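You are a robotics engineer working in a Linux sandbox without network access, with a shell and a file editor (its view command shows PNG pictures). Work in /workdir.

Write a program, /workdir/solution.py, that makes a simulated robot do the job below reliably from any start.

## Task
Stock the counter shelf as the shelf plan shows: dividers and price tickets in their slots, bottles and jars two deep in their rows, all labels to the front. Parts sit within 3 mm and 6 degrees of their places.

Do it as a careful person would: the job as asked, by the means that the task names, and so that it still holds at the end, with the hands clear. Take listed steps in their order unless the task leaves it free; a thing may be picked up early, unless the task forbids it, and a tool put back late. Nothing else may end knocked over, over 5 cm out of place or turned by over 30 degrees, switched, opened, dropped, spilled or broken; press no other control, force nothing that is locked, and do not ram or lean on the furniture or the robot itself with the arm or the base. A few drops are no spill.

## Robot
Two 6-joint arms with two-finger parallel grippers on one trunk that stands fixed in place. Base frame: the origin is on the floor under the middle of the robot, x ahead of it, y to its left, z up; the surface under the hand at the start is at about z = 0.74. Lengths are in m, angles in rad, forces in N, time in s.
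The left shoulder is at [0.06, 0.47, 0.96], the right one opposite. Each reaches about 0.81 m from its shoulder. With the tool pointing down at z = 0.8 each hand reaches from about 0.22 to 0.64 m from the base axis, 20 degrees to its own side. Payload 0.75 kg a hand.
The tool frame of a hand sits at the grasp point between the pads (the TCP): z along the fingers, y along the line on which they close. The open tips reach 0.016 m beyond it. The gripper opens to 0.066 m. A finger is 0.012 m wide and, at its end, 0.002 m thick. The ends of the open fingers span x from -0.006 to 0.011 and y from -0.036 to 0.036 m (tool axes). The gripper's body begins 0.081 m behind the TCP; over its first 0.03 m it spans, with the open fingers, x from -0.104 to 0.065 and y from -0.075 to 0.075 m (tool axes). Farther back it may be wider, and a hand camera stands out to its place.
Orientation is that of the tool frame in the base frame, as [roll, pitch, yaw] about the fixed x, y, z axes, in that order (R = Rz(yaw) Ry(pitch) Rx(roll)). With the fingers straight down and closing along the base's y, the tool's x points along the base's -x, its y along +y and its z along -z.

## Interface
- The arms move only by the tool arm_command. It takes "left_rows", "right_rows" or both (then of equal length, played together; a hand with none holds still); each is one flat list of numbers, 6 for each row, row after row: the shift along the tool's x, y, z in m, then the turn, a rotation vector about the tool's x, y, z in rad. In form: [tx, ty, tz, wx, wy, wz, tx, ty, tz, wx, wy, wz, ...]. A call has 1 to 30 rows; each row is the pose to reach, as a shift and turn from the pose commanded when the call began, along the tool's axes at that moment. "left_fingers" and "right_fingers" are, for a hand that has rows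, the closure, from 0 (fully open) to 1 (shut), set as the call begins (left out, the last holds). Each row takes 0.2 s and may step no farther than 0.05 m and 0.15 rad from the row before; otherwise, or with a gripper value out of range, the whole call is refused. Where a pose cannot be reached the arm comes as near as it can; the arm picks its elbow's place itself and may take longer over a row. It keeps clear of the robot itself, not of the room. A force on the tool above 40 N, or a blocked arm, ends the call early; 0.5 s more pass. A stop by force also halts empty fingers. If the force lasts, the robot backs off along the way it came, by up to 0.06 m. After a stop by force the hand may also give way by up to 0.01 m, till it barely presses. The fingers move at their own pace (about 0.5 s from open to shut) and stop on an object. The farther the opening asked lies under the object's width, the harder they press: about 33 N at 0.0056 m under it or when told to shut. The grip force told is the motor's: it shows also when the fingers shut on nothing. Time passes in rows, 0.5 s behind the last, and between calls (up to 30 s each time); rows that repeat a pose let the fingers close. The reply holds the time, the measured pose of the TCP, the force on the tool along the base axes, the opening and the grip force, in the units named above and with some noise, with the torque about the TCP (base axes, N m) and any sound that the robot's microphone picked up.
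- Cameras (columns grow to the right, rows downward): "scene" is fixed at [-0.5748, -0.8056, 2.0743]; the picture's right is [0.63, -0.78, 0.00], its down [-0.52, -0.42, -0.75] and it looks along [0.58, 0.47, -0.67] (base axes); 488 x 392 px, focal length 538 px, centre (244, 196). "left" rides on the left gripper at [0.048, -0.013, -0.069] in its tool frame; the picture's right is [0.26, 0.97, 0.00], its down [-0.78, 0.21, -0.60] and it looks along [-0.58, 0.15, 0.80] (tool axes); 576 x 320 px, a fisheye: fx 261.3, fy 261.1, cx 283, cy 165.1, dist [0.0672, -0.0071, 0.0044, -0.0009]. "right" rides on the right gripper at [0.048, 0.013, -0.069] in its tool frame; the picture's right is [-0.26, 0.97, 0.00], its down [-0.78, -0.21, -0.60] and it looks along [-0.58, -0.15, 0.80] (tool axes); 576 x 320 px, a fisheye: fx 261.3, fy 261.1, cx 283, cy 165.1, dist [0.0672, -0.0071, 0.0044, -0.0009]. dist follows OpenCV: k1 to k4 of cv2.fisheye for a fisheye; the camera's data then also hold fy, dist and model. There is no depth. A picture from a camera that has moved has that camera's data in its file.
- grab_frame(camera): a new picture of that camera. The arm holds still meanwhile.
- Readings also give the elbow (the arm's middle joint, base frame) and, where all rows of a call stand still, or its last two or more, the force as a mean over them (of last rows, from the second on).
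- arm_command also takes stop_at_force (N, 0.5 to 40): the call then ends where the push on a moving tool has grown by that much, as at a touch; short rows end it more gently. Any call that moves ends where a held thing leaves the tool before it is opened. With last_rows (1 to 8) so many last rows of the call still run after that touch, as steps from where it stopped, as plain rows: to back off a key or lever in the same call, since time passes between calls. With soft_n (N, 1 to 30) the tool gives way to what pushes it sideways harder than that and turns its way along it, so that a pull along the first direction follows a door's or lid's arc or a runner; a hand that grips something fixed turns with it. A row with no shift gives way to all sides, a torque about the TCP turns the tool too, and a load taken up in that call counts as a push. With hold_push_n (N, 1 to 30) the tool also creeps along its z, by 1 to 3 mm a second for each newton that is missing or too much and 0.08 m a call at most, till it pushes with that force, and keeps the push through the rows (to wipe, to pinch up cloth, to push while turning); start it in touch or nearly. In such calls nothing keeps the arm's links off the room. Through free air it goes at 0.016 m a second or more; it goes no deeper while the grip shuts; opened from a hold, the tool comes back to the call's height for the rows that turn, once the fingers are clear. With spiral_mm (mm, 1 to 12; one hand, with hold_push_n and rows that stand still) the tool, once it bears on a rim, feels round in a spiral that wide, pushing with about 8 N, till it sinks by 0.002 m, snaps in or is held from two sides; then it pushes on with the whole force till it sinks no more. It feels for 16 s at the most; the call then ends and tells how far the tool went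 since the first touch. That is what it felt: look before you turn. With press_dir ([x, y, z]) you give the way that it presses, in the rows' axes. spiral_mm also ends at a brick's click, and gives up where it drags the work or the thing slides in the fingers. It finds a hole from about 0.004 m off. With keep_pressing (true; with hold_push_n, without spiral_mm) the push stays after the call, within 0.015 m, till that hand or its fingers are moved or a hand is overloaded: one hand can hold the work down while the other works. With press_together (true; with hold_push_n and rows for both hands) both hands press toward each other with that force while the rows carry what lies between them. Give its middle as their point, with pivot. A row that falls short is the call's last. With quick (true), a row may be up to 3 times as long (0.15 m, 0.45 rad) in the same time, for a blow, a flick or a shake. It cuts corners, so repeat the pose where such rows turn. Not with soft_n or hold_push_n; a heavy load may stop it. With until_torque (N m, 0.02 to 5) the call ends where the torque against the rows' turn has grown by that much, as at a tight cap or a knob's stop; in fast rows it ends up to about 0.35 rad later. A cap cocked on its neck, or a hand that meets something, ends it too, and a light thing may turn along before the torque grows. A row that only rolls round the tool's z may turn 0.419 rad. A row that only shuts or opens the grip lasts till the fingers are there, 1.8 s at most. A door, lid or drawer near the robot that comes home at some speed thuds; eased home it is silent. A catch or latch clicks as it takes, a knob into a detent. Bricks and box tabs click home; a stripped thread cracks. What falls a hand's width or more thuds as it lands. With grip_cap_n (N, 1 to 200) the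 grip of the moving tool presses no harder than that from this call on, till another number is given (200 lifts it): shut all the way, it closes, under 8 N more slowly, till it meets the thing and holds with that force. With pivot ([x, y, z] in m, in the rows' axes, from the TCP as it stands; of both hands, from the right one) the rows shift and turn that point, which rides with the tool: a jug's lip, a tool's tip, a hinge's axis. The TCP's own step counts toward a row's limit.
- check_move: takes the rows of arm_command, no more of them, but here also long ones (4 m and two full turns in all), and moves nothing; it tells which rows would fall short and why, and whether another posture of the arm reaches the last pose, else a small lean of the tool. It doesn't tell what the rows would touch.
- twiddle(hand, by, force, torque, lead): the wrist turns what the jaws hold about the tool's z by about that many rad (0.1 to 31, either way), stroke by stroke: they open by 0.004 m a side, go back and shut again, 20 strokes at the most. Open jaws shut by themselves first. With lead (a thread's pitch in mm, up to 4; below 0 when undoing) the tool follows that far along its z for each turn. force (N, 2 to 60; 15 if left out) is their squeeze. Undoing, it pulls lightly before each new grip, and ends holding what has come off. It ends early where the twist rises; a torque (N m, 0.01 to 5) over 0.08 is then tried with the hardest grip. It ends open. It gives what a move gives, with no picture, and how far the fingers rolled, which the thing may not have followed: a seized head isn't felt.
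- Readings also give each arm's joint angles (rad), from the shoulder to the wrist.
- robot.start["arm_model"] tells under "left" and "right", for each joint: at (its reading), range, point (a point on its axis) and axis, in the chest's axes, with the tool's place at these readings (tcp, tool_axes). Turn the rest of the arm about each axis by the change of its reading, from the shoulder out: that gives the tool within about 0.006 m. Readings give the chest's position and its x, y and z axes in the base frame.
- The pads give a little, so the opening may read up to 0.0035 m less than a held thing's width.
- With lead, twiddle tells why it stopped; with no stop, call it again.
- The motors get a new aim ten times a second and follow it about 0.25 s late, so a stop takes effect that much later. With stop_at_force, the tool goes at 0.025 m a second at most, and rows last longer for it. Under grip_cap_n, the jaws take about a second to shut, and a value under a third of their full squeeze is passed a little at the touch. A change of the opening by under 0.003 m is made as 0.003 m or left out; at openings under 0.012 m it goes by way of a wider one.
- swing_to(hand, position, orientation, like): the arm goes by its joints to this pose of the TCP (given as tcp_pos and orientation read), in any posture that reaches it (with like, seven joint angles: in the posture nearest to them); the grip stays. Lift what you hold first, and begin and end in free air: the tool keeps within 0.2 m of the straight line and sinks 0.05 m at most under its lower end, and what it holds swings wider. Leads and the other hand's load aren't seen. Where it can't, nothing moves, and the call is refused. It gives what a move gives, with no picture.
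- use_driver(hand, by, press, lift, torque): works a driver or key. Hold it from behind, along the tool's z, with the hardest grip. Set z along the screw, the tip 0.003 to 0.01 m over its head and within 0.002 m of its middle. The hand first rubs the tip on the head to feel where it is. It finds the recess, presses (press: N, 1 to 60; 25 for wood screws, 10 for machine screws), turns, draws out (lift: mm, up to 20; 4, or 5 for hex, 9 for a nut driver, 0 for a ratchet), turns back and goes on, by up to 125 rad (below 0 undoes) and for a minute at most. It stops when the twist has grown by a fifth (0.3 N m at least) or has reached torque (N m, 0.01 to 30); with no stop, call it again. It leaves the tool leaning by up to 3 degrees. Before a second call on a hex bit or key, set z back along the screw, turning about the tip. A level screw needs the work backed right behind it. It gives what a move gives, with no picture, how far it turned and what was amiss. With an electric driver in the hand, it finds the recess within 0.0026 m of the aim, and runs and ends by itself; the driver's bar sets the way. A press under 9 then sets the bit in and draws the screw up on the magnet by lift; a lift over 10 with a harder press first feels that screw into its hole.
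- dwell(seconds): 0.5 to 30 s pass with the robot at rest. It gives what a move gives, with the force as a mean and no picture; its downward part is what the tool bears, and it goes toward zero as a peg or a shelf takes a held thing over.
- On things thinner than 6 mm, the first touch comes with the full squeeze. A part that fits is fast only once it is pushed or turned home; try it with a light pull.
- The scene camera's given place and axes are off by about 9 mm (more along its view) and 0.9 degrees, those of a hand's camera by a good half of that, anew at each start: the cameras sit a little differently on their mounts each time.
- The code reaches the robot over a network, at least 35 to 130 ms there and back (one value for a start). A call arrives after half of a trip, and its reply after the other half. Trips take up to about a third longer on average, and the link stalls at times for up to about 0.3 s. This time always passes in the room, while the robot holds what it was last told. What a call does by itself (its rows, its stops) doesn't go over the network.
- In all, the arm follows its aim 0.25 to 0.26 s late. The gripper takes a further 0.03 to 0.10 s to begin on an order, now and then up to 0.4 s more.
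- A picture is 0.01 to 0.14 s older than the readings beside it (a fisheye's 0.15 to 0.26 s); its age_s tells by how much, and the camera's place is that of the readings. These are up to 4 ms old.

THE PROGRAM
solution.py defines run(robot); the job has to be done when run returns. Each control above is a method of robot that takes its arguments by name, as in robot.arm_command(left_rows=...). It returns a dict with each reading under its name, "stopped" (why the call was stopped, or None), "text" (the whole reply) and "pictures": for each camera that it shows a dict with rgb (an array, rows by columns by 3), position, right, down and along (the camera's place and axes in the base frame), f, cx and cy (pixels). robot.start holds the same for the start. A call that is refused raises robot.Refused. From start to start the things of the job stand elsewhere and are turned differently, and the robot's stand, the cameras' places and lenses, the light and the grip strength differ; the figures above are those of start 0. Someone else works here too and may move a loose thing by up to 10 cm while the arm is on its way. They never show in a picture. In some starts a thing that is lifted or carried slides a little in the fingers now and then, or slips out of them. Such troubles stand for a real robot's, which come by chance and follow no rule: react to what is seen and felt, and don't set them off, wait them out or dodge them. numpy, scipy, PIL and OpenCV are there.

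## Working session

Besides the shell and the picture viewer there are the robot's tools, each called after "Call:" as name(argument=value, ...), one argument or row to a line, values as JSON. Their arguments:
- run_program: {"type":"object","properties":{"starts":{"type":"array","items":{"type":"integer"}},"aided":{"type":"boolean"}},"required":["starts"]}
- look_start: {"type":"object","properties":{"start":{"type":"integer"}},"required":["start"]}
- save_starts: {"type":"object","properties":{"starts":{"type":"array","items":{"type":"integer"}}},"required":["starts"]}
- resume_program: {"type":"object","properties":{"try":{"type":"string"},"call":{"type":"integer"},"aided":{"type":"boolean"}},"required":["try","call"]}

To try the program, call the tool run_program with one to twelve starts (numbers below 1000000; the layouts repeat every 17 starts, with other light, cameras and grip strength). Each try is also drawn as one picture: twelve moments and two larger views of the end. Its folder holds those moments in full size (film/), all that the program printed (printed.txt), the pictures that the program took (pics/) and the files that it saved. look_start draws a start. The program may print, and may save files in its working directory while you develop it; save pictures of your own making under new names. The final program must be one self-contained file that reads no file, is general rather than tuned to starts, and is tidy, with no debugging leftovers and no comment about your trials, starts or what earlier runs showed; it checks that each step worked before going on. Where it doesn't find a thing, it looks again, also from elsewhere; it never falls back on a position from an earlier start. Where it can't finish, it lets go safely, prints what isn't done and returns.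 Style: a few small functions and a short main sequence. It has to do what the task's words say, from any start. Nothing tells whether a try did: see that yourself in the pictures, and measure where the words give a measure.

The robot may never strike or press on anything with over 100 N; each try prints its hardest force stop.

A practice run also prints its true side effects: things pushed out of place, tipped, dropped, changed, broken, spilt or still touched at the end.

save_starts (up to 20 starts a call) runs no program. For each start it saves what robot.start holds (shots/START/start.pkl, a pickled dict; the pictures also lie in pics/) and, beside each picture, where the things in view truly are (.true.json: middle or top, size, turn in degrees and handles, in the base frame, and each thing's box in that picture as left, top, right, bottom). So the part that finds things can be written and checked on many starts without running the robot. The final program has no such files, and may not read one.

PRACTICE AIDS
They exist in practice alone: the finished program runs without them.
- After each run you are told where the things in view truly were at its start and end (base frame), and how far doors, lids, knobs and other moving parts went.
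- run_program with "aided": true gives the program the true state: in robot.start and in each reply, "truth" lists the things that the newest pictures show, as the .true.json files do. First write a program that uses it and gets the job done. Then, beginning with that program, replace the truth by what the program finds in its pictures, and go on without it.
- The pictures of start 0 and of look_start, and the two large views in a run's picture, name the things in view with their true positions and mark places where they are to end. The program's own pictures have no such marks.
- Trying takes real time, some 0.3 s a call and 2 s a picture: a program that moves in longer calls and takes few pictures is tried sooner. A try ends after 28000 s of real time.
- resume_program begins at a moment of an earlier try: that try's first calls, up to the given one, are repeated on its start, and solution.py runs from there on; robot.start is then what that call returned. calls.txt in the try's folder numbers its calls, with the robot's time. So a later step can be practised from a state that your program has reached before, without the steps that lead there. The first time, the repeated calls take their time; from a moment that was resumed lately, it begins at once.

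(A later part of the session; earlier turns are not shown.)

```bash
cd /workdir && ls && wc -l src/*.py && diff -rq src tmp/src_034
```

```text
build.py
cam.py
dev
ex1.py
ex2.py
ex3.py
kin.py
lib.py
mlib.py
mont.py
off.py
ov.py
pics
plot.py
runs
shots
solution.py
src
start0
tl.py
tmp
vis.py
   197 src/a_geometry.py
   113 src/b_view.py
   345 src/c_arm.py
   193 src/d_shelf.py
   209 src/e_things.py
    42 src/f_aLabels.py
   175 src/f_containers.py
   149 src/g_scene.py
   176 src/h_plan.py
   213 src/i_moves.py
   180 src/j_main.py
  1992 total
Files src/e_things.py and tmp/src_034/e_things.py differ
Files src/f_containers.py and tmp/src_034/f_containers.py differ
Files src/g_scene.py and tmp/src_034/g_scene.py differ
Files src/h_plan.py and tmp/src_034/h_plan.py differ
Files src/i_moves.py and tmp/src_034/i_moves.py differ
Files src/j_main.py and tmp/src_034/j_main.py differ
```

```bash
cd /workdir && cat src/j_main.py src/i_moves.py
```

```text
# ---------------------------------------------------------------- the job

ROUNDS, STEPS_PER_THING, PATIENCE = 3, 7, 3


def next_place(scene, thing):
    for place in thing.places():
        if scene.vacant(place, thing):
            return place
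    raise Trouble(f'no place is free for the {thing}')


def look_closely(scene, thing):
    """Fit a standing container and read its label, from as many sides as it takes."""
    arm = scene.nearest(thing.T[:3, 3])
    scene.park(arm.other)
    for toward in (-1, 0, .6), (-.7, -.7, .6), (-.7, .7, .6):
        if not thing.label_read and arm.face(thing.marks(), toward, .1 + thing.HEIGHT / 2, scene.obstacles(arm)):
            views = [arm.look()]
            refine(scene, thing, views)
            read_label(scene, thing, views)


def move_plate(scene, thing):
    """Bring a divider or a ticket into its slot. Tells whether it sits there."""
    thing.target = next_place(scene, thing)
    if scene.holder(thing) or thing.off(thing.target) > 1:
        arm, grasp, passes = plan_plate(scene, thing, thing.target)
        if not arm.load:
            pick(scene, arm, thing, grasp)
        for left in reversed(range(passes)):
            hand_over(scene, scene.holder(thing), thing.target, left)
        insert(scene, scene.holder(thing), thing.target)
    return thing.off(thing.target) <= 1


def stands_right(scene, thing):
    """Whether a container stands well within what is allowed; less is asked for with each try at its place."""
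    return thing.label_read and thing.off(next_place(scene, thing)) < min(.6 + .07 * thing.tries, .9)


def move_container(scene, thing):
    """Take a bottle or a jar one move toward its place. Tells whether it stands there as well as the arms can stand it."""
    if not scene.holder(thing):
        if not thing.label_read:
            look_closely(scene, thing)
        if stands_right(scene, thing):
            return True
        try:
            arm, grasp, thing.target = plan_container(scene, thing, next_place(scene, thing))
        except Trouble:
            if thing.label_read and thing.off(next_place(scene, thing)) < 2:
                return True
            raise
        scene.vacate(thing)
        pick(scene, arm, thing, grasp)
    arm = scene.holder(thing)
    set_down(scene, arm, thing.target)
    views = look_again(scene, thing, arm)
    refine(scene, thing, views)
    read_label(scene, thing, views)
    thing.tries += thing.off(next_place(scene, thing)) < 2
    return stands_right(scene, thing)


def stand_up(scene, thing):
    """Stand a container that has fallen over on a free spot; from there it goes on like any other."""
    if not scene.holder(thing):
        arm, grasp, thing.target = plan_standing_up(scene, thing)
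        pick(scene, arm, thing, grasp)
    set_down(scene, scene.holder(thing), thing.target)
    scene.things[scene.things.index(thing)] = thing.kind(thing.T, thing.name)


def get_clear(scene, arm):
    """Bring a hand that may be in touch with something into free air. A hand that has lost its load opens."""
    if arm.load and not arm.holds(arm.load):
        arm.load = None
    if arm.load:
        arm.rise(max(arm.load.SHELVED + arm.load.LIFT - arm.load.T[2, 3], .015 * arm.stopped))
    elif arm.stopped or arm.clearance(arm.q, arm.opening, scene.goods()) < .008:
        arm.grip(min(arm.opening + .016, OPEN))
        arm.line(arm.drawn_in(backed_off(arm.tool(arm.target)), .604), .008)
    if arm.adrift:
        arm.steady()


def recover(scene, thing, give_up):
    """After a step that did not work: keep the thing in the hand, or else count it as lost, so that it is looked for again."""
    for arm in sorted(scene.arms, key=lambda arm: arm.load is not None):
        with suppress(Trouble):
            get_clear(scene, arm)
            if arm.load and give_up:
                put_away(scene, arm)
    for arm in scene.arms * 2:
        if not arm.load:
            with suppress(Trouble):
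                get_clear(scene, arm)
                scene.park(arm)
    if thing and not scene.holder(thing):
        scene.lose(thing)


def next_thing(scene, kind, failures):
    """What is in a hand, else what is on the shelf but not yet right, else the front one in the supply; another after failures."""
    waiting = sorted((thing for thing in scene.known(kind) if not thing.stocked), key=lambda thing: thing.T[0, 3] - on_shelf(thing.T))
    choice = [thing for thing in waiting if scene.holder(thing)] or waiting
    return choice[failures // 2 % len(choice)] if choice else None


def stock(scene, kind):
    """Bring the things of one kind to their places, trying again in other ways whatever does not work."""
    failures = 0
    for steps_left in reversed(range(kind.COUNT * STEPS_PER_THING)):
        thing = None
        try:
            if not any(arm.load for arm in scene.arms) and (failures or not next_thing(scene, kind, 0)):
                scene.search(kind)
            thing = next_thing(scene, kind, failures)
            if thing is None or failures > 2 * PATIENCE:
                return
            thing.failures = failures
            if isinstance(thing, Fallen):
                stand_up(scene, thing)
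            else:
                thing.stocked = move_plate(scene, thing) if isinstance(thing, Plate) else move_container(scene, thing)
            failures *= not thing.stocked
        except Trouble as trouble:
            print(trouble)
            failures += 1
            recover(scene, thing, failures > PATIENCE or not steps_left)


def review(scene):
    """Look over the shelf from several sides; what is not well in its place has to be stocked again."""
    views = []
    for arm in scene.arms:
        scene.park(arm.other)
        marks = lattice((0, DEPTH / 2, DEPTH), np.linspace(-.06, .19, 6) * arm.side, (.82, .9))
        for toward in (-.7, 0, 1), (0, 0, 1), (-.3, .8 * arm.side, 1), (-1, -.5 * arm.side, .8):
            if arm.face(marks, toward, .24, scene.obstacles(arm)):
                views.append(scene.anchored(arm.look()))
    for thing in scene.known((Ticket, Container)):
        put = thing.T
        if thing.stocked and sum(len(thing.visible_edges(view, put, UNDERFOOT + scene.goods(thing))) for view in views) > 30:
            try:
                refine(scene, thing, views)
                if isinstance(thing, Container):
                    thing.label_read = thing.off(put) < 1.4
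                    read_label(scene, thing, views)
                thing.stocked = min(map(thing.off, thing.places())) < .8
            except Trouble:
                scene.lose(thing)


def shortfall(scene, kind):
    return kind.COUNT - sum(thing.stocked and min(map(thing.off, thing.places())) <= 1 for thing in scene.known(kind))


def run(robot):
    scene = Scene(robot)
    try:
        scene.prepare()
        for kind in KINDS:
            scene.search(kind)
        for rounds_left in reversed(range(ROUNDS)):
            for kind in KINDS:
                stock(scene, kind)
            if rounds_left:
                review(scene)
            if not any(shortfall(scene, kind) for kind in KINDS):
                break
        for arm in scene.arms:
            scene.park(arm)
    except Trouble as trouble:
        print(trouble)
        recover(scene, None, True)
    for kind in KINDS:
        if shortfall(scene, kind):
            print(f'Not done: {shortfall(scene, kind)} of the {kind.COUNT} {kind.__name__.lower()}s.')
# ---------------------------------------------------------------- moves


def slid(hold, toward):
    """A hold after as much of the change toward another as a load can make by sliding and turning between the pads."""
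    pad = pose(PAD)
    return nudge(pad, between(pad, toward @ inv(hold) @ pad) * (1, 0, 1, 0, 1, 0)) @ inv(pad) @ hold


def best_pose(scene, thing, views, frame, twists, spread):
    """The pose of a thing that suits the views best, sought among these twists along the frame's axes."""
    solids = UNDERFOOT + scene.goods(thing)
    T, share = thing.track(views, solids, frame, spread, thing.search(views, solids, frame, twists))
    if share < .45:
        raise Trouble(f'the {thing} is not seen where it should be')
    return T


def refine(scene, thing, views, frame=None):
    """Fit a thing's pose afresh. A plate in a slot, given as the frame, or between the pads may have slid and turned in its plane.
    A container in a hand hangs upright but may have slid down; what its foot is seen to be off sideways counts by half."""
    holder = scene.holder(thing)
    if not holder:
        sought = (thing.T, thing.TWISTS, thing.STANDING) if frame is None else (frame, PLANE_TWISTS, thing.HELD)
        thing.T = best_pose(scene, thing, views, *sought)
        return
    if isinstance(thing, (Plate, Fallen)):
        holder.hold = slid(holder.hold, inv(holder.T) @ best_pose(scene, thing, views, holder.T @ pose(PAD), PLANE_TWISTS, thing.HELD))
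    else:
        off = (best_pose(scene, thing, views, thing.T, FALLING_TWISTS, thing.HELD) - thing.T)[:3] @ (0, 0, -thing.HEIGHT, 1)
        holder.hold = inv(holder.T) @ shifted(thing.T, np.r_[.5 * off[:2].clip(-.003, .003), off[2]])
    thing.T = holder.T @ holder.hold


def read_label(scene, thing, views):
    """Set a container's name and the turn about its axis from its label. A reading that is close to an earlier one
    needs less proof, and counts the less the closer it is."""
    solids, holder = UNDERFOOT + scene.goods(thing), scene.holder(thing)
    if holder or not thing.label_read:
        thing.identify(views, solids)
    angle, score = thing.read_label(views, solids)
    if score > (.55 if thing.label_read and abs(angle) < .17 else .72):
        doubt = .03 * thing.label_read + 1e-9
        thing.label_read, thing.T = True, thing.T @ upright(0, 0, 0, angle ** 3 / (angle ** 2 + doubt ** 2))
        if holder:
            holder.hold = inv(holder.T) @ thing.T


def look_again(scene, thing, arm):
    """Pictures of a thing in or under this hand: the other hand's, and its own unless that shows the thing edge-on."""
    return [scene.anchored(hand.look()) for hand in (arm.other, arm)[:1 if isinstance(thing, Plate) else 2]]


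def inspect(scene, arm, place=None, tools=()):
    """Let the other hand look at the load from the side, and fit where it sits in the fingers. That hand keeps clear of
    the place where the load is to go, and of the tool poses that this will take."""
    thing, other = arm.load, arm.other
    later = thing.solids(place) + [solid for T in tools for solid in arm.solids(arm.joints(arm.drawn_in(T, .604)), thing.OPENING, ELBOW_ROOM)]
    side = arm.T[:3, 1] * np.sign(arm.T[:3, 1] @ (other.shoulder - thing.T[:3, 3] - .3 * X))
    toward = side + (-.5, 0, .5) + np.random.default_rng(thing.failures).normal(0, .35, 3) * bool(thing.failures)
    marks = np.vstack([thing.marks(), thing.marks(place)[::2]])
    if not other.face(marks, toward, .1 + thing.HEIGHT / 2, scene.obstacles(other) + later) and isinstance(thing, Plate):
        raise Trouble(f'the {other.name} arm finds no place to look from')
    views = look_again(scene, thing, arm)
    refine(scene, thing, views)
    return views


def take(scene, arm, thing, grasp):
    """Close a hand on a thing, after one more look from just before it if it stands free."""
    arm.grip(thing.OPENING)
    arm.go(arm.joints(backed_off(thing.T @ grasp)), scene.obstacles(arm, 0))
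    if not scene.holder(thing):
        refine(scene, thing, [arm.look()])
    arm.line(thing.T @ grasp)
    arm.settle(arm.target, PAD, (.0015, .0015, .003))
    arm.grip(0)
    if not arm.holds(thing):
        raise Trouble(f'the {arm.name} hand has not caught the {thing}')
    arm.load, arm.hold = thing, slid(inv(grasp), inv(arm.T) @ thing.T)


def pick(scene, arm, thing, grasp):
    scene.park(arm.other)
    take(scene, arm, thing, grasp)
    arm.rise(thing.LIFT)


def carry(scene, arm, T):
    """Bring the load to this pose."""
    scene.park(arm.other)
    arm.go(arm.joints(arm.drawn_in(T @ inv(arm.hold), .604)), scene.obstacles(arm))


def release(arm, away=None):
    """Open a hand and draw it back, or shift it by away."""
    thing, arm.load, T = arm.load, None, arm.T
    arm.grip(thing.OPENING)
    arm.line(arm.drawn_in(backed_off(T) if away is None else shifted(T, away), .604), .008)


def hand_over(scene, giver, place, passes):
    """Pass a plate to the other hand, which takes it as suits its slot and the hand-overs that are to follow."""
    thing, taker, (grasps, costs) = giver.load, giver.other, grasps_of(giver.load)
    carry(scene, giver, meeting_place(scene))
    inspect(scene, giver)
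    costs = taking_costs(giver, giver.q, thing, thing.T, grasps, onward_costs(scene, taker, thing, place, passes, grasps, costs))
    if costs.min() == np.inf:
        raise Trouble(f'the {taker.name} hand cannot take the {thing} over')
    take(scene, taker, thing, grasps[costs.argmin()])
    release(giver, .08 * giver.side * Y + .015 * Z)


def bear_down(arm, tool, point, deepest):
    """Lower a point of the tool frame through its place till it bears on something with a few newtons, or is this deep."""
    free = arm.miss(arm.target, point)[2]
    for depth in np.arange(-.001, deepest + .008, .0015):
        arm.follow([arm.raised(tool, -depth)])
        trailing = arm.miss(arm.target, point)[2]
        if trailing > max(free, 0) + .0025 or depth - trailing > deepest:
            break


def slide_in(arm, slot):
    """Lower one corner of a plate into a slot. If it lands on the rim, sweep it across with the arm's upright joint alone, which keeps
    the pressure on, till it drops in. Then draw it to the slot's end, lower the other corner and push. Tells whether it went in."""
    thing = arm.load
    tool, corner, along = entry(thing, slot, arm.hold, thing.DIP)
    axes, dip = np.array([along, slot[:3, 1], -Z]), thing.DIP * thing.LENGTH

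    def corner_now():
        return axes @ (apply(arm.T, corner) - apply(tool, corner))

    def move(to, pace=.002, tool=tool, pressing=False):
        arm.line(shifted(tool, to @ axes), pace, pressing)
        return corner_now()[2]

    arm.line(shifted(tool, Z * .01))
    arm.settle(arm.raised(tool, .003), corner, abs(slot[:3, :3]) @ (.002, .0007, .002), sinking=True)
    bear_down(arm, tool, corner, .003)
    lever = axes[1] @ np.cross(Z, slot[:3, 3] - arm.shoulder) * -arm.side
    for aside in .002, -.002, .004, -.004:
        if corner_now()[2] < .002:
            arm.ease(arm.target + ((aside - corner_now()[1]) / lever, .001, 0, 0, 0, 0), .0008)
    along, aside, depth = corner_now()
    if depth < .001 or move((along, aside, .6 * dip + .001), pressing=True) < .0025:
        return False
    move((thing.INSET + .0025, aside, .6 * dip + .002))
    move((thing.INSET + .002, aside, dip + .003))
    move((thing.INSET + .001, aside, thing.SUNK + .004), .003, entry(thing, slot, arm.hold, 0)[0])
    return thing.off(slot) < 1


def insert(scene, arm, place):
    """Put the plate that a hand holds into its slot."""
    thing = arm.load
    slot = min(thing.ways(place), key=lambda slot: slot_strain(scene, arm, thing, slot, inv(arm.hold)[None])[0])
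    for _ in range(3):
        carry(scene, arm, lifted(thing, slot))
        seated = slot @ inv(arm.hold)
        inspect(scene, arm, slot, (entry(thing, slot, arm.hold, thing.DIP)[0], seated, backed_off(seated)))
        if slide_in(arm, slot):
            refine(scene, thing, look_again(scene, thing, arm))
            if thing.off(place) < 1:
                release(arm)
                return refine(scene, thing, look_again(scene, thing, arm), thing.T)
        thing.failures += 1
        arm.rise(thing.LIFT)
    raise Trouble(f'the {thing} does not go into its slot')


def lower(arm, tool):
    """Bring the load to rest with this tool pose and let go. It is not pressed down, since the joints would give and shift it."""
    thing, foot = arm.load, apply(arm.hold, (0, 0, -arm.load.HEIGHT))
    arm.line(arm.drawn_in(lifted(thing, tool), .604))
    arm.line(shifted(tool, Z * .01), .008)
    arm.settle(arm.joints(tool), foot, (.0008, .0008, .0018), 14)
    standing = upright(*apply(arm.T, foot)[:2], thing.target[2, 3], yaw_of(thing.T))
    release(arm)
    thing.T = standing


def standing_pose(scene, arm, place):
    """The tool's pose that stands the load on a place: upright and with its label as the place asks, as nearly as the arm can."""
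    thing = arm.load
    swing, as_it_hangs = lattice(np.radians(np.arange(-25, 26)), (0, 1)).T
    R = turn(2, swing) @ np.where(as_it_hangs[:, None, None], thing.T[:3, :3], turn(2, yaw_of(thing.T)))
    tools = pose(place[:3, 3] + .002 * Z + (R[:, :, 2] - Z) * thing.HEIGHT, R) @ inv(arm.hold)
    leans = arm.joints(np.array([tools, lifted(thing, tools)]))[..., 1].min(0)
    unfit = (strain(arm, tools, thing, FIXTURES + scene.goods(thing)) > 1) | (arm.overload(arm.q, thing) > 0) & (leans < arm.target[1] - .01)
    wrong = abs(wrap(yaw_of(inv(place) @ thing.T) + swing))
    return tools[np.argmin(np.where(unfit, 9 + abs(swing) - as_it_hangs, wrong + .04 * as_it_hangs))]


def set_down(scene, arm, place):
    """Stand a container on a place."""
    thing = arm.load
    carry(scene, arm, lifted(thing, place))
    standing = place @ inv(arm.hold)
    read_label(scene, thing, inspect(scene, arm, place, (standing, backed_off(standing))))
    lower(arm, standing_pose(scene, arm, place))


def put_away(scene, arm):
    """Give up on a load: bring it over its place if that can be done, lower it till it bears, and let go."""
    thing = arm.load
    with suppress(Trouble):
        carry(scene, arm, lifted(thing, thing.target))
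    while arm.T[2, 3] < arm.tool(arm.target)[2, 3] + .01:
        arm.line(shifted(arm.tool(arm.target), -.006 * Z), .003)
    release(arm)
```

```bash
cd /workdir && cat src/g_scene.py src/h_plan.py
```

```text
# ---------------------------------------------------------------- the scene

BARE = SHELF + [block((-.3, -.8, .7), (.6, .8, COUNTER + .006)), block((.25, -.8, .7), (.6, .15, 1.02))]
FIXTURES = BARE + [block((-.3, -.8, .7), (.6, .8, FLOOR))]
UNDERFOOT = SHELF + [block((-.3, -.8, .7), (.6, .8, .759)), block((0, -OUTER, .7), (DEPTH, OUTER, FLOOR))]


def on_shelf(T):
    return -.012 < T[0, 3] < DEPTH + .02 and abs(T[1, 3]) < OUTER + .012


def may_stand(kind, T):
    """Whether a thing at this height can be there: raised on the shelf, or else not far from its supply."""
    if T[2, 3] > kind.STORED + .005:
        return on_shelf(T)
    return not on_shelf(T) and (abs(T[:3, 3] - kind.SOUGHT_AT) < np.array(kind.SPREAD) + .15).all()


class Scene:
    """The two arms and the goods that have been found."""

    def __init__(self, robot):
        self.arms, self.things, self.vacated = (Arm(robot, 'left'), Arm(robot, 'right')), [], {Bottle: [], Jar: []}
        self.arms[0].other, self.arms[1].other = self.arms[::-1]
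        self.chance = np.random.default_rng(0)

    def nearest(self, point):
        return min(self.arms, key=lambda arm: np.linalg.norm(arm.shoulder - point))

    def goods(self, but=None):
        """The room that the goods fill; what is lost counts where it was last."""
        return [solid for thing in self.things if thing is not but for solid in thing.solids()]

    def known(self, kind=Thing):
        return [thing for thing in self.things if isinstance(thing, kind) and not thing.lost]

    def last_seen(self, kind):
        return [thing.T for thing in self.things if thing.lost and thing.kind is kind]

    def holder(self, thing):
        return next((arm for arm in self.arms if arm.load is thing), None)

    def vacant(self, place, thing):
        return gap(np.array([(*place[:2, 3], FLOOR + .03)]), np.zeros(1), self.goods(thing)) > .012

    def stations(self, thing):
        """Where a container may be set down on its way: the shelf's free places and, if none is missing, where its like stood."""
        spots = [] if self.missing(thing.kind) else self.vacated[thing.kind]
        return [p for p in (*lattice(ROWS, sum(LANES.values(), ()), [thing.SHELVED]), *spots) if self.vacant(pose(p), thing)]

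    def vacate(self, thing):
        spots = self.vacated[thing.kind]
        if not on_shelf(thing.T) and all(np.linalg.norm(p - thing.T[:3, 3]) > .02 for p in spots):
            spots.append(thing.T[:3, 3])

    def obstacles(self, arm, room=ELBOW_ROOM):
        """All that the arm has to keep clear of."""
        return FIXTURES + self.goods(arm.load) + arm.other.solids(room=room)

    def anchored(self, view):
        """The view with its camera's place corrected by the shelf's edges, if enough of them show."""
        T, _, share = track_shelf(view, view.T, (5, 3, 2, 2), self.goods() + view.screens, (.0015,) * 3 + (.005,) * 3)
        if share > .6:
            view.T = T
        return view

    def prepare(self):
        """Lift both hands clear, and calibrate one arm after the other."""
        for arm in self.arms:
            arm.swing(arm.raised(arm.T, max(1.06 - arm.T[2, 3], 0)).clip(LIMITS[0] + .05, LIMITS[1] - .05))
        for arm in self.arms:
            arm.swing(arm.home())
        for arm in self.arms:
            calibrate(arm)
            self.park(arm, unsurveyed())

    def park(self, arm, solids=()):
        """Send an arm home, unless it is there; the other goes first if it stands in the way."""
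        if abs(arm.home() - arm.target).max() > .2:
            if not arm.way_to(arm.home(), self.obstacles(arm) + [*solids]):
                home = arm.other.home(arm.other.T[:3, :3] if arm.other.load else None)
                arm.other.go(home, self.obstacles(arm.other) + [*solids])
            arm.go(arm.home(), self.obstacles(arm) + [*solids])

    def sort_out(self, kind, views, count, middle, z):
        """Of all that looks like this kind in any of the views, the ones that hold up best in all of them."""
        found, out, known = {}, [], [solid for thing in self.known() for solid in thing.solids()]
        for view in views:
            for T in [T for T in kind.candidates(view, middle, .28, z) if may_stand(kind, T)][:12]:
                thing, fitted = kind(T), [other.T for other in found if found[other] > .65]
                if view.shows(T[None, :3, 3], UNDERFOOT + known)[0] and all(np.linalg.norm((T - other)[:3, 3]) > .006 for other in fitted):
                    thing.T, found[thing] = thing.first_fit(views, UNDERFOOT + known)
        for thing in sorted(found, key=found.get, reverse=True):
            marks = thing.marks()
            if (len(out) < count and found[thing] > .5 and gap(marks, np.zeros(len(marks)), known + WALLS) > .002
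                    and thing.identify(views, UNDERFOOT + known) and sum(other.name == thing.name for other in self.known(kind) + out) < kind.ALIKE):
                out.append(thing)
                known += thing.solids()
        return out

    def lose(self, lost):
        """Give up on where a thing was taken to be; if that was in the supply, on its like there as well."""
        for thing in self.known(lost.kind):
            if thing is lost or not on_shelf(thing.T) and not on_shelf(lost.T):
                thing.lost, thing.stocked = True, False

    def missing(self, kind):
        return kind.COUNT - len(self.known(kind))

    def admit(self, thing):
        """Take in a thing that has been found, in place of the nearest of its kind that is lost. If it has moved far in the supply,
        its tray may have moved with it, and the spots that were free there are no longer known."""
        lost = {other: np.linalg.norm((other.T - thing.T)[:2, 3]) for other in self.things if other.lost and other.kind is thing.kind}
        if lost:
            self.things.remove(min(lost, key=lost.get))
            if min(lost.values()) > .03 and not on_shelf(thing.T):
                self.vacated[thing.kind] = []
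        self.things.append(thing)

    def survey(self, kind, middle, spread, z, sides):
        """Find the missing things of this kind at a height z round a point, from as many of these sides as it takes."""
        aimed_at, views, found = np.array(middle), [], []
        for toward in sides:
            arm = self.nearest(aimed_at + .1 * toward)
            self.park(arm.other, unsurveyed())
            marks = aimed_at + lattice(np.linspace(-1, 1, 5), np.linspace(-1, 1, 7), [0]) * spread
            if arm.face(marks, toward, .28, self.obstacles(arm) + unsurveyed()):
                views.append(arm.look())
                found = self.sort_out(kind, views, self.missing(kind), np.array(middle), z)
            if len(found) == self.missing(kind) and len(views) > 2:
                break
            if found:
                aimed_at = (aimed_at + 2 * np.mean([thing.T[:3, 3] for thing in found], 0)) / 3
        for thing in found:
            self.admit(thing)

    def search(self, kind):
        """Look for the missing things of this kind: where they were lost or belong, then elsewhere, then from new sides,
        and at last for one that has fallen over."""
        areas = (kind.SOUGHT_AT, kind.SPREAD, kind.STORED), ((DEPTH / 2, 0, kind.SHELVED), (.06, .16, 0), kind.SHELVED)
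        first, second = areas[::-1] if any(map(on_shelf, self.last_seen(kind))) else areas
        for area, shake in (first, 0), (second, 0), (first, .3):
            if self.missing(kind):
                self.survey(kind, *area, self.chance.normal(kind.SEEN_FROM, shake))
        if kind in FALLEN and self.last_seen(kind):
            middle = np.r_[self.last_seen(kind)[0][:2, 3] - (.04, 0), COUNTER + kind.RADIUS + .002]
            self.survey(FALLEN[kind], middle, (.14, .18, 0), middle[2], self.chance.normal(Fallen.SEEN_FROM, .15))


# ---------------------------------------------------------------- choosing grasps

def backed_off(T):
    """The tool's pose before it takes a thing and after it has left it."""
    return shifted(T, .02 * Z - .042 * T[..., :3, 2])


def grasps_of(thing):
    """The grasps that keep the hand itself off a thing, and their costs, which are shaken up anew after each failure."""
    grasps, costs = thing.grasps()
    costs = costs + np.random.default_rng(thing.failures).uniform(0, .2 * min(thing.failures, 3), len(costs))
    for side in (1, -1):
        points, radii = hand_balls(thing.OPENING, side)
        fit = gap(apply(grasps.reshape(len(costs), -1, 4, 4)[:, 0], points), radii, thing.solids(np.eye(4))) > .003
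        grasps, costs = grasps[fit], costs[fit]
    return grasps, costs


def strain(arm, T, thing, solids):
    """How hard it is for the arm to take or leave a thing with each of these tool poses: 0 at ease, inf not at all."""
    q = arm.joints(np.array([T, backed_off(T), lifted(thing, T)]))
    ease = np.minimum((comfort(q).min(0) + .03) / .25, 1)
    for posture in q[:2]:
        fit = ease > 0
        ease[fit] = np.minimum(ease[fit], (arm.clearance(posture[fit], thing.OPENING, solids) - .002) / .01)
    return np.where(ease > 0, (1 - ease) ** 2, np.inf)


def lifted(thing, T):
    """A pose raised by as much as draws the thing clear of what it stands in."""
    return shifted(T, Z * thing.LIFT)


def can_carry(scene, arm, thing, grasp, goal):
    load, solids = type(thing)(inv(grasp)), FIXTURES + scene.goods(thing)
    lift = arm.upward(arm.joints(thing.T @ grasp), thing.LIFT, load)
    return (smooth(lift) and arm.clearance(lift, thing.OPENING, solids).min() > .002
            and arm.route(lift[-1], arm.joints(lifted(thing, goal) @ grasp), solids, thing.OPENING, load) is not None)


def container_ratings(scene, arm, thing, T, costs):
    """For a container taken or left with each of these tool poses: the cost, the angles of the two joints that roll, the lean
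    that an overloaded shoulder has to keep after taking it, and the lean with which it can be left."""
    q = arm.joints(np.array([T, lifted(thing, T)]))
    over, leans = arm.overload(q, thing) + .15, q[..., 1]
    cost = costs + strain(arm, T, thing, FIXTURES + scene.goods(thing)) + .4 * np.nan_to_num(over.max(0) + .35).clip(0)
    kept = np.where(over > 0, leans + .02, -np.inf).max(0)
    left = np.where((over[1] > 0) & (leans[0] < leans[1] - .003), np.nan, leans.min(0))
    return np.array([cost, q[0, ..., 3], q[0, ..., 5], kept, left], np.float32)


def plan_container(scene, thing, goal):
    """The arm, the grasp and the place for a container's next move. Where one move cannot turn the label far enough,
    it is set down on the way: where it or another stood, or on a free place of the shelf."""
    grasps, costs = grasps_of(thing)
    step, needed = 2 * np.pi / TURNS, wrap(yaw_of(goal) - yaw_of(thing.T))
    steps = round(needed / step)
    rolled = (np.arange(TURNS)[:, None] + np.arange(TURNS)) % TURNS
    free = [p for p in scene.stations(thing) if np.linalg.norm(p - (goal[:3, 3], thing.T[:3, 3]), axis=1).min() > .01]
    start = upright(*thing.T[:3, 3], steps * step - needed)

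    def ratings(T):
        return np.stack([container_ratings(scene, arm, thing, T @ grasps, costs[:, None]) for arm in scene.arms], 1)

    def moves(a, b):
        """Costs by turn, arm, tilt and roll, and heading. No joint can roll the long way round with the load upright."""
        b = np.moveaxis(b[..., rolled], 3, 1)
        fit = (abs(a[1] - b[1]) < np.pi) & (abs(a[2] - b[2]) < np.pi) & (b[4] > a[3]) & ((a[3] == -np.inf) | (a[1] * b[1] > 0))
        return np.where(fit, 1 + a[0] + b[0], np.inf)

    first, places, there = ratings(start), [], []
    for more in [goal[:3, 3]], [thing.T[:3, 3], *free]:
        places, there = places + more, there + [ratings(pose(p)) for p in more]
        hops = np.array([[moves(a, b).min((1, 2, 3)) for b in there] for a in there])
        to_go = np.full((len(places), TURNS), np.inf)
        to_go[0, 0] = 0
        for _ in range(5):
            to_go = np.minimum(to_go, (hops[..., None] + to_go[:, rolled[-np.arange(TURNS)]]).min((1, 2)))
        total = np.array([moves(first, b) + rest[(steps - np.arange(TURNS)) % TURNS, None, None, None] for b, rest in zip(there, to_go)])
        for _ in range(30):
            place, by, hand, k, heading = np.unravel_index(total.argmin(), total.shape)
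            if total.min() > (2.3 if len(places) == 1 else 99):
                break
            grasp = inv(thing.T) @ start @ grasps[k, heading]
            target = upright(*places[place], yaw_of(goal) + (by - steps) * step)
            if can_carry(scene, scene.arms[hand], thing, grasp, target):
                return scene.arms[hand], grasp, target
            total[place] += .1
            total[place, :, hand, k, np.arange(heading - 2, heading + 3) % TURNS] = np.inf
    raise Trouble(f'no hand can bring the {thing} to its place')


def plan_standing_up(scene, thing):
    """The arm and the grasp for a container that has fallen over, and the place to stand it: where it lies, or on the shelf."""
    (grasps, costs), goods = grasps_of(thing), scene.goods(thing)
    spots = [apply(thing.T, (0, -thing.RADIUS, -thing.HEIGHT / 2)) + Z * thing.HEIGHT, *scene.stations(thing)]
    costs = 3 * costs[:, None] + 2 * abs((thing.T @ grasps)[..., 2, 1])

    def ratings(T, solids):
        """By arm, tilt and roll, and heading: the cost and the posture."""
        q = np.array([arm.joints(T @ grasps) for arm in scene.arms])
        return np.array([strain(arm, T @ grasps, thing, solids + goods) + (arm.overload(at, thing) + .5).clip(0) for arm, at in zip(scene.arms, q)]), q

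    (taking, before), total = ratings(thing.T, BARE), []
    for spot in spots:
        leaving, after = ratings(pose(spot), FIXTURES)
        travel = np.linalg.norm(before[..., None, :] - after[..., None, :, :], axis=-1)
        total.append((costs + taking)[..., None] + leaving[..., None, :] + .15 * travel)
    total = np.nan_to_num(total, nan=99, posinf=99)
    for _ in range(40):
        spot, hand, k, taken, left = np.unravel_index(total.argmin(), total.shape)
        arm, grasp, target = scene.arms[hand], grasps[k, taken], upright(*spots[spot], (left - taken) * 2 * np.pi / TURNS)
        ends = arm.joints(lifted(thing, np.array([thing.T, target])) @ grasp)
        if total.min() < 99 and arm.route(*ends, FIXTURES + goods, OPEN, type(thing)(inv(grasp))):
            return arm, grasp, target
        total[spot, hand, k, :, np.arange(left - 4, left + 5) % TURNS] = 99
    raise Trouble(f'no hand can stand the {thing} up')


def entry(thing, slot, hold, dip):
    """The tool's pose that puts a plate's lower corner nearest to the fingers at the mouth of a slot, a little in from its end,
    with the plate dipped by this angle. Gives that corner in the tool frame, and the way toward that end."""
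    near = np.copysign(1, apply(inv(hold), PAD)[0])
    corner = np.array([near * thing.LENGTH / 2, 0, -thing.HEIGHT])
    tilted = pose(corner + (-near * thing.INSET, 0, thing.SUNK), turn(1, near * dip)) @ pose(-corner)
    return slot @ tilted @ inv(hold), apply(hold, corner), near * slot[:3, 0]


def slot_strain(scene, arm, thing, slot, grasps):
    entering = np.array([entry(thing, slot, inv(grasp), thing.DIP)[0] for grasp in grasps])
    return np.maximum(*(strain(arm, T, thing, FIXTURES + scene.goods(thing)) for T in (slot @ grasps, entering)))


def meeting_place(scene):
    """Where a plate goes from one hand to the other, in free air between the shoulders."""
    return upright(*(scene.arms[0].shoulder + scene.arms[1].shoulder)[:2] / 2 + (.27, 0), .95, -np.pi / 2)


def taking_costs(giver, q, thing, T, grasps, costs):
    """Add to the costs of the grasps what it takes the other hand to get hold of a plate at T, with the giver in the posture q."""
    fit, costs = costs < np.inf, costs.copy()
    costs[fit] += strain(giver.other, T @ grasps[fit], thing, giver.solids(q, thing.OPENING))
    return costs


def onward_costs(scene, arm, thing, place, passes, grasps, costs):
    """Add to the costs of the grasps what it takes to get a plate from this hand into its slot, with so many hand-overs."""
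    if not passes:
        return costs + np.min([slot_strain(scene, arm, thing, slot, grasps) for slot in thing.ways(place)], 0)
    meeting, (takes, later) = meeting_place(scene), grasps_of(thing)
    later = onward_costs(scene, arm.other, thing, place, passes - 1, takes, later)
    costs = costs + .3 + strain(arm, meeting @ grasps, thing, FIXTURES + scene.goods(thing))
    for k in np.flatnonzero(costs < np.inf):
        costs[k] += taking_costs(arm, arm.joints(meeting @ grasps[k]), thing, meeting, takes, later).min()
    return costs


def plan_plate(scene, thing, place):
    """The arm and the grasp with which to pick a plate up, unless it is held already, and how often to hand it over."""
    holder, best = scene.holder(thing), (np.inf,)
    for passes in range(3):
        for arm in [holder] if holder else scene.arms:
            if holder:
                grasps, costs = inv(arm.hold)[None], np.array([0. if passes else thing.failures - 1])
            else:
                grasps, costs = grasps_of(thing)
                costs = costs + strain(arm, thing.T @ grasps, thing, FIXTURES + scene.goods(thing))
            costs = onward_costs(scene, arm, thing, place, passes, grasps, costs)
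            best = min(best, (costs.min(), arm, grasps[costs.argmin()], passes), key=lambda plan: plan[0])
        if best[0] < .6 * (passes + 1):
            break
    if best[0] == np.inf:
        raise Trouble(f'no hand can bring the {thing} to its slot')
    return best[1:]
```

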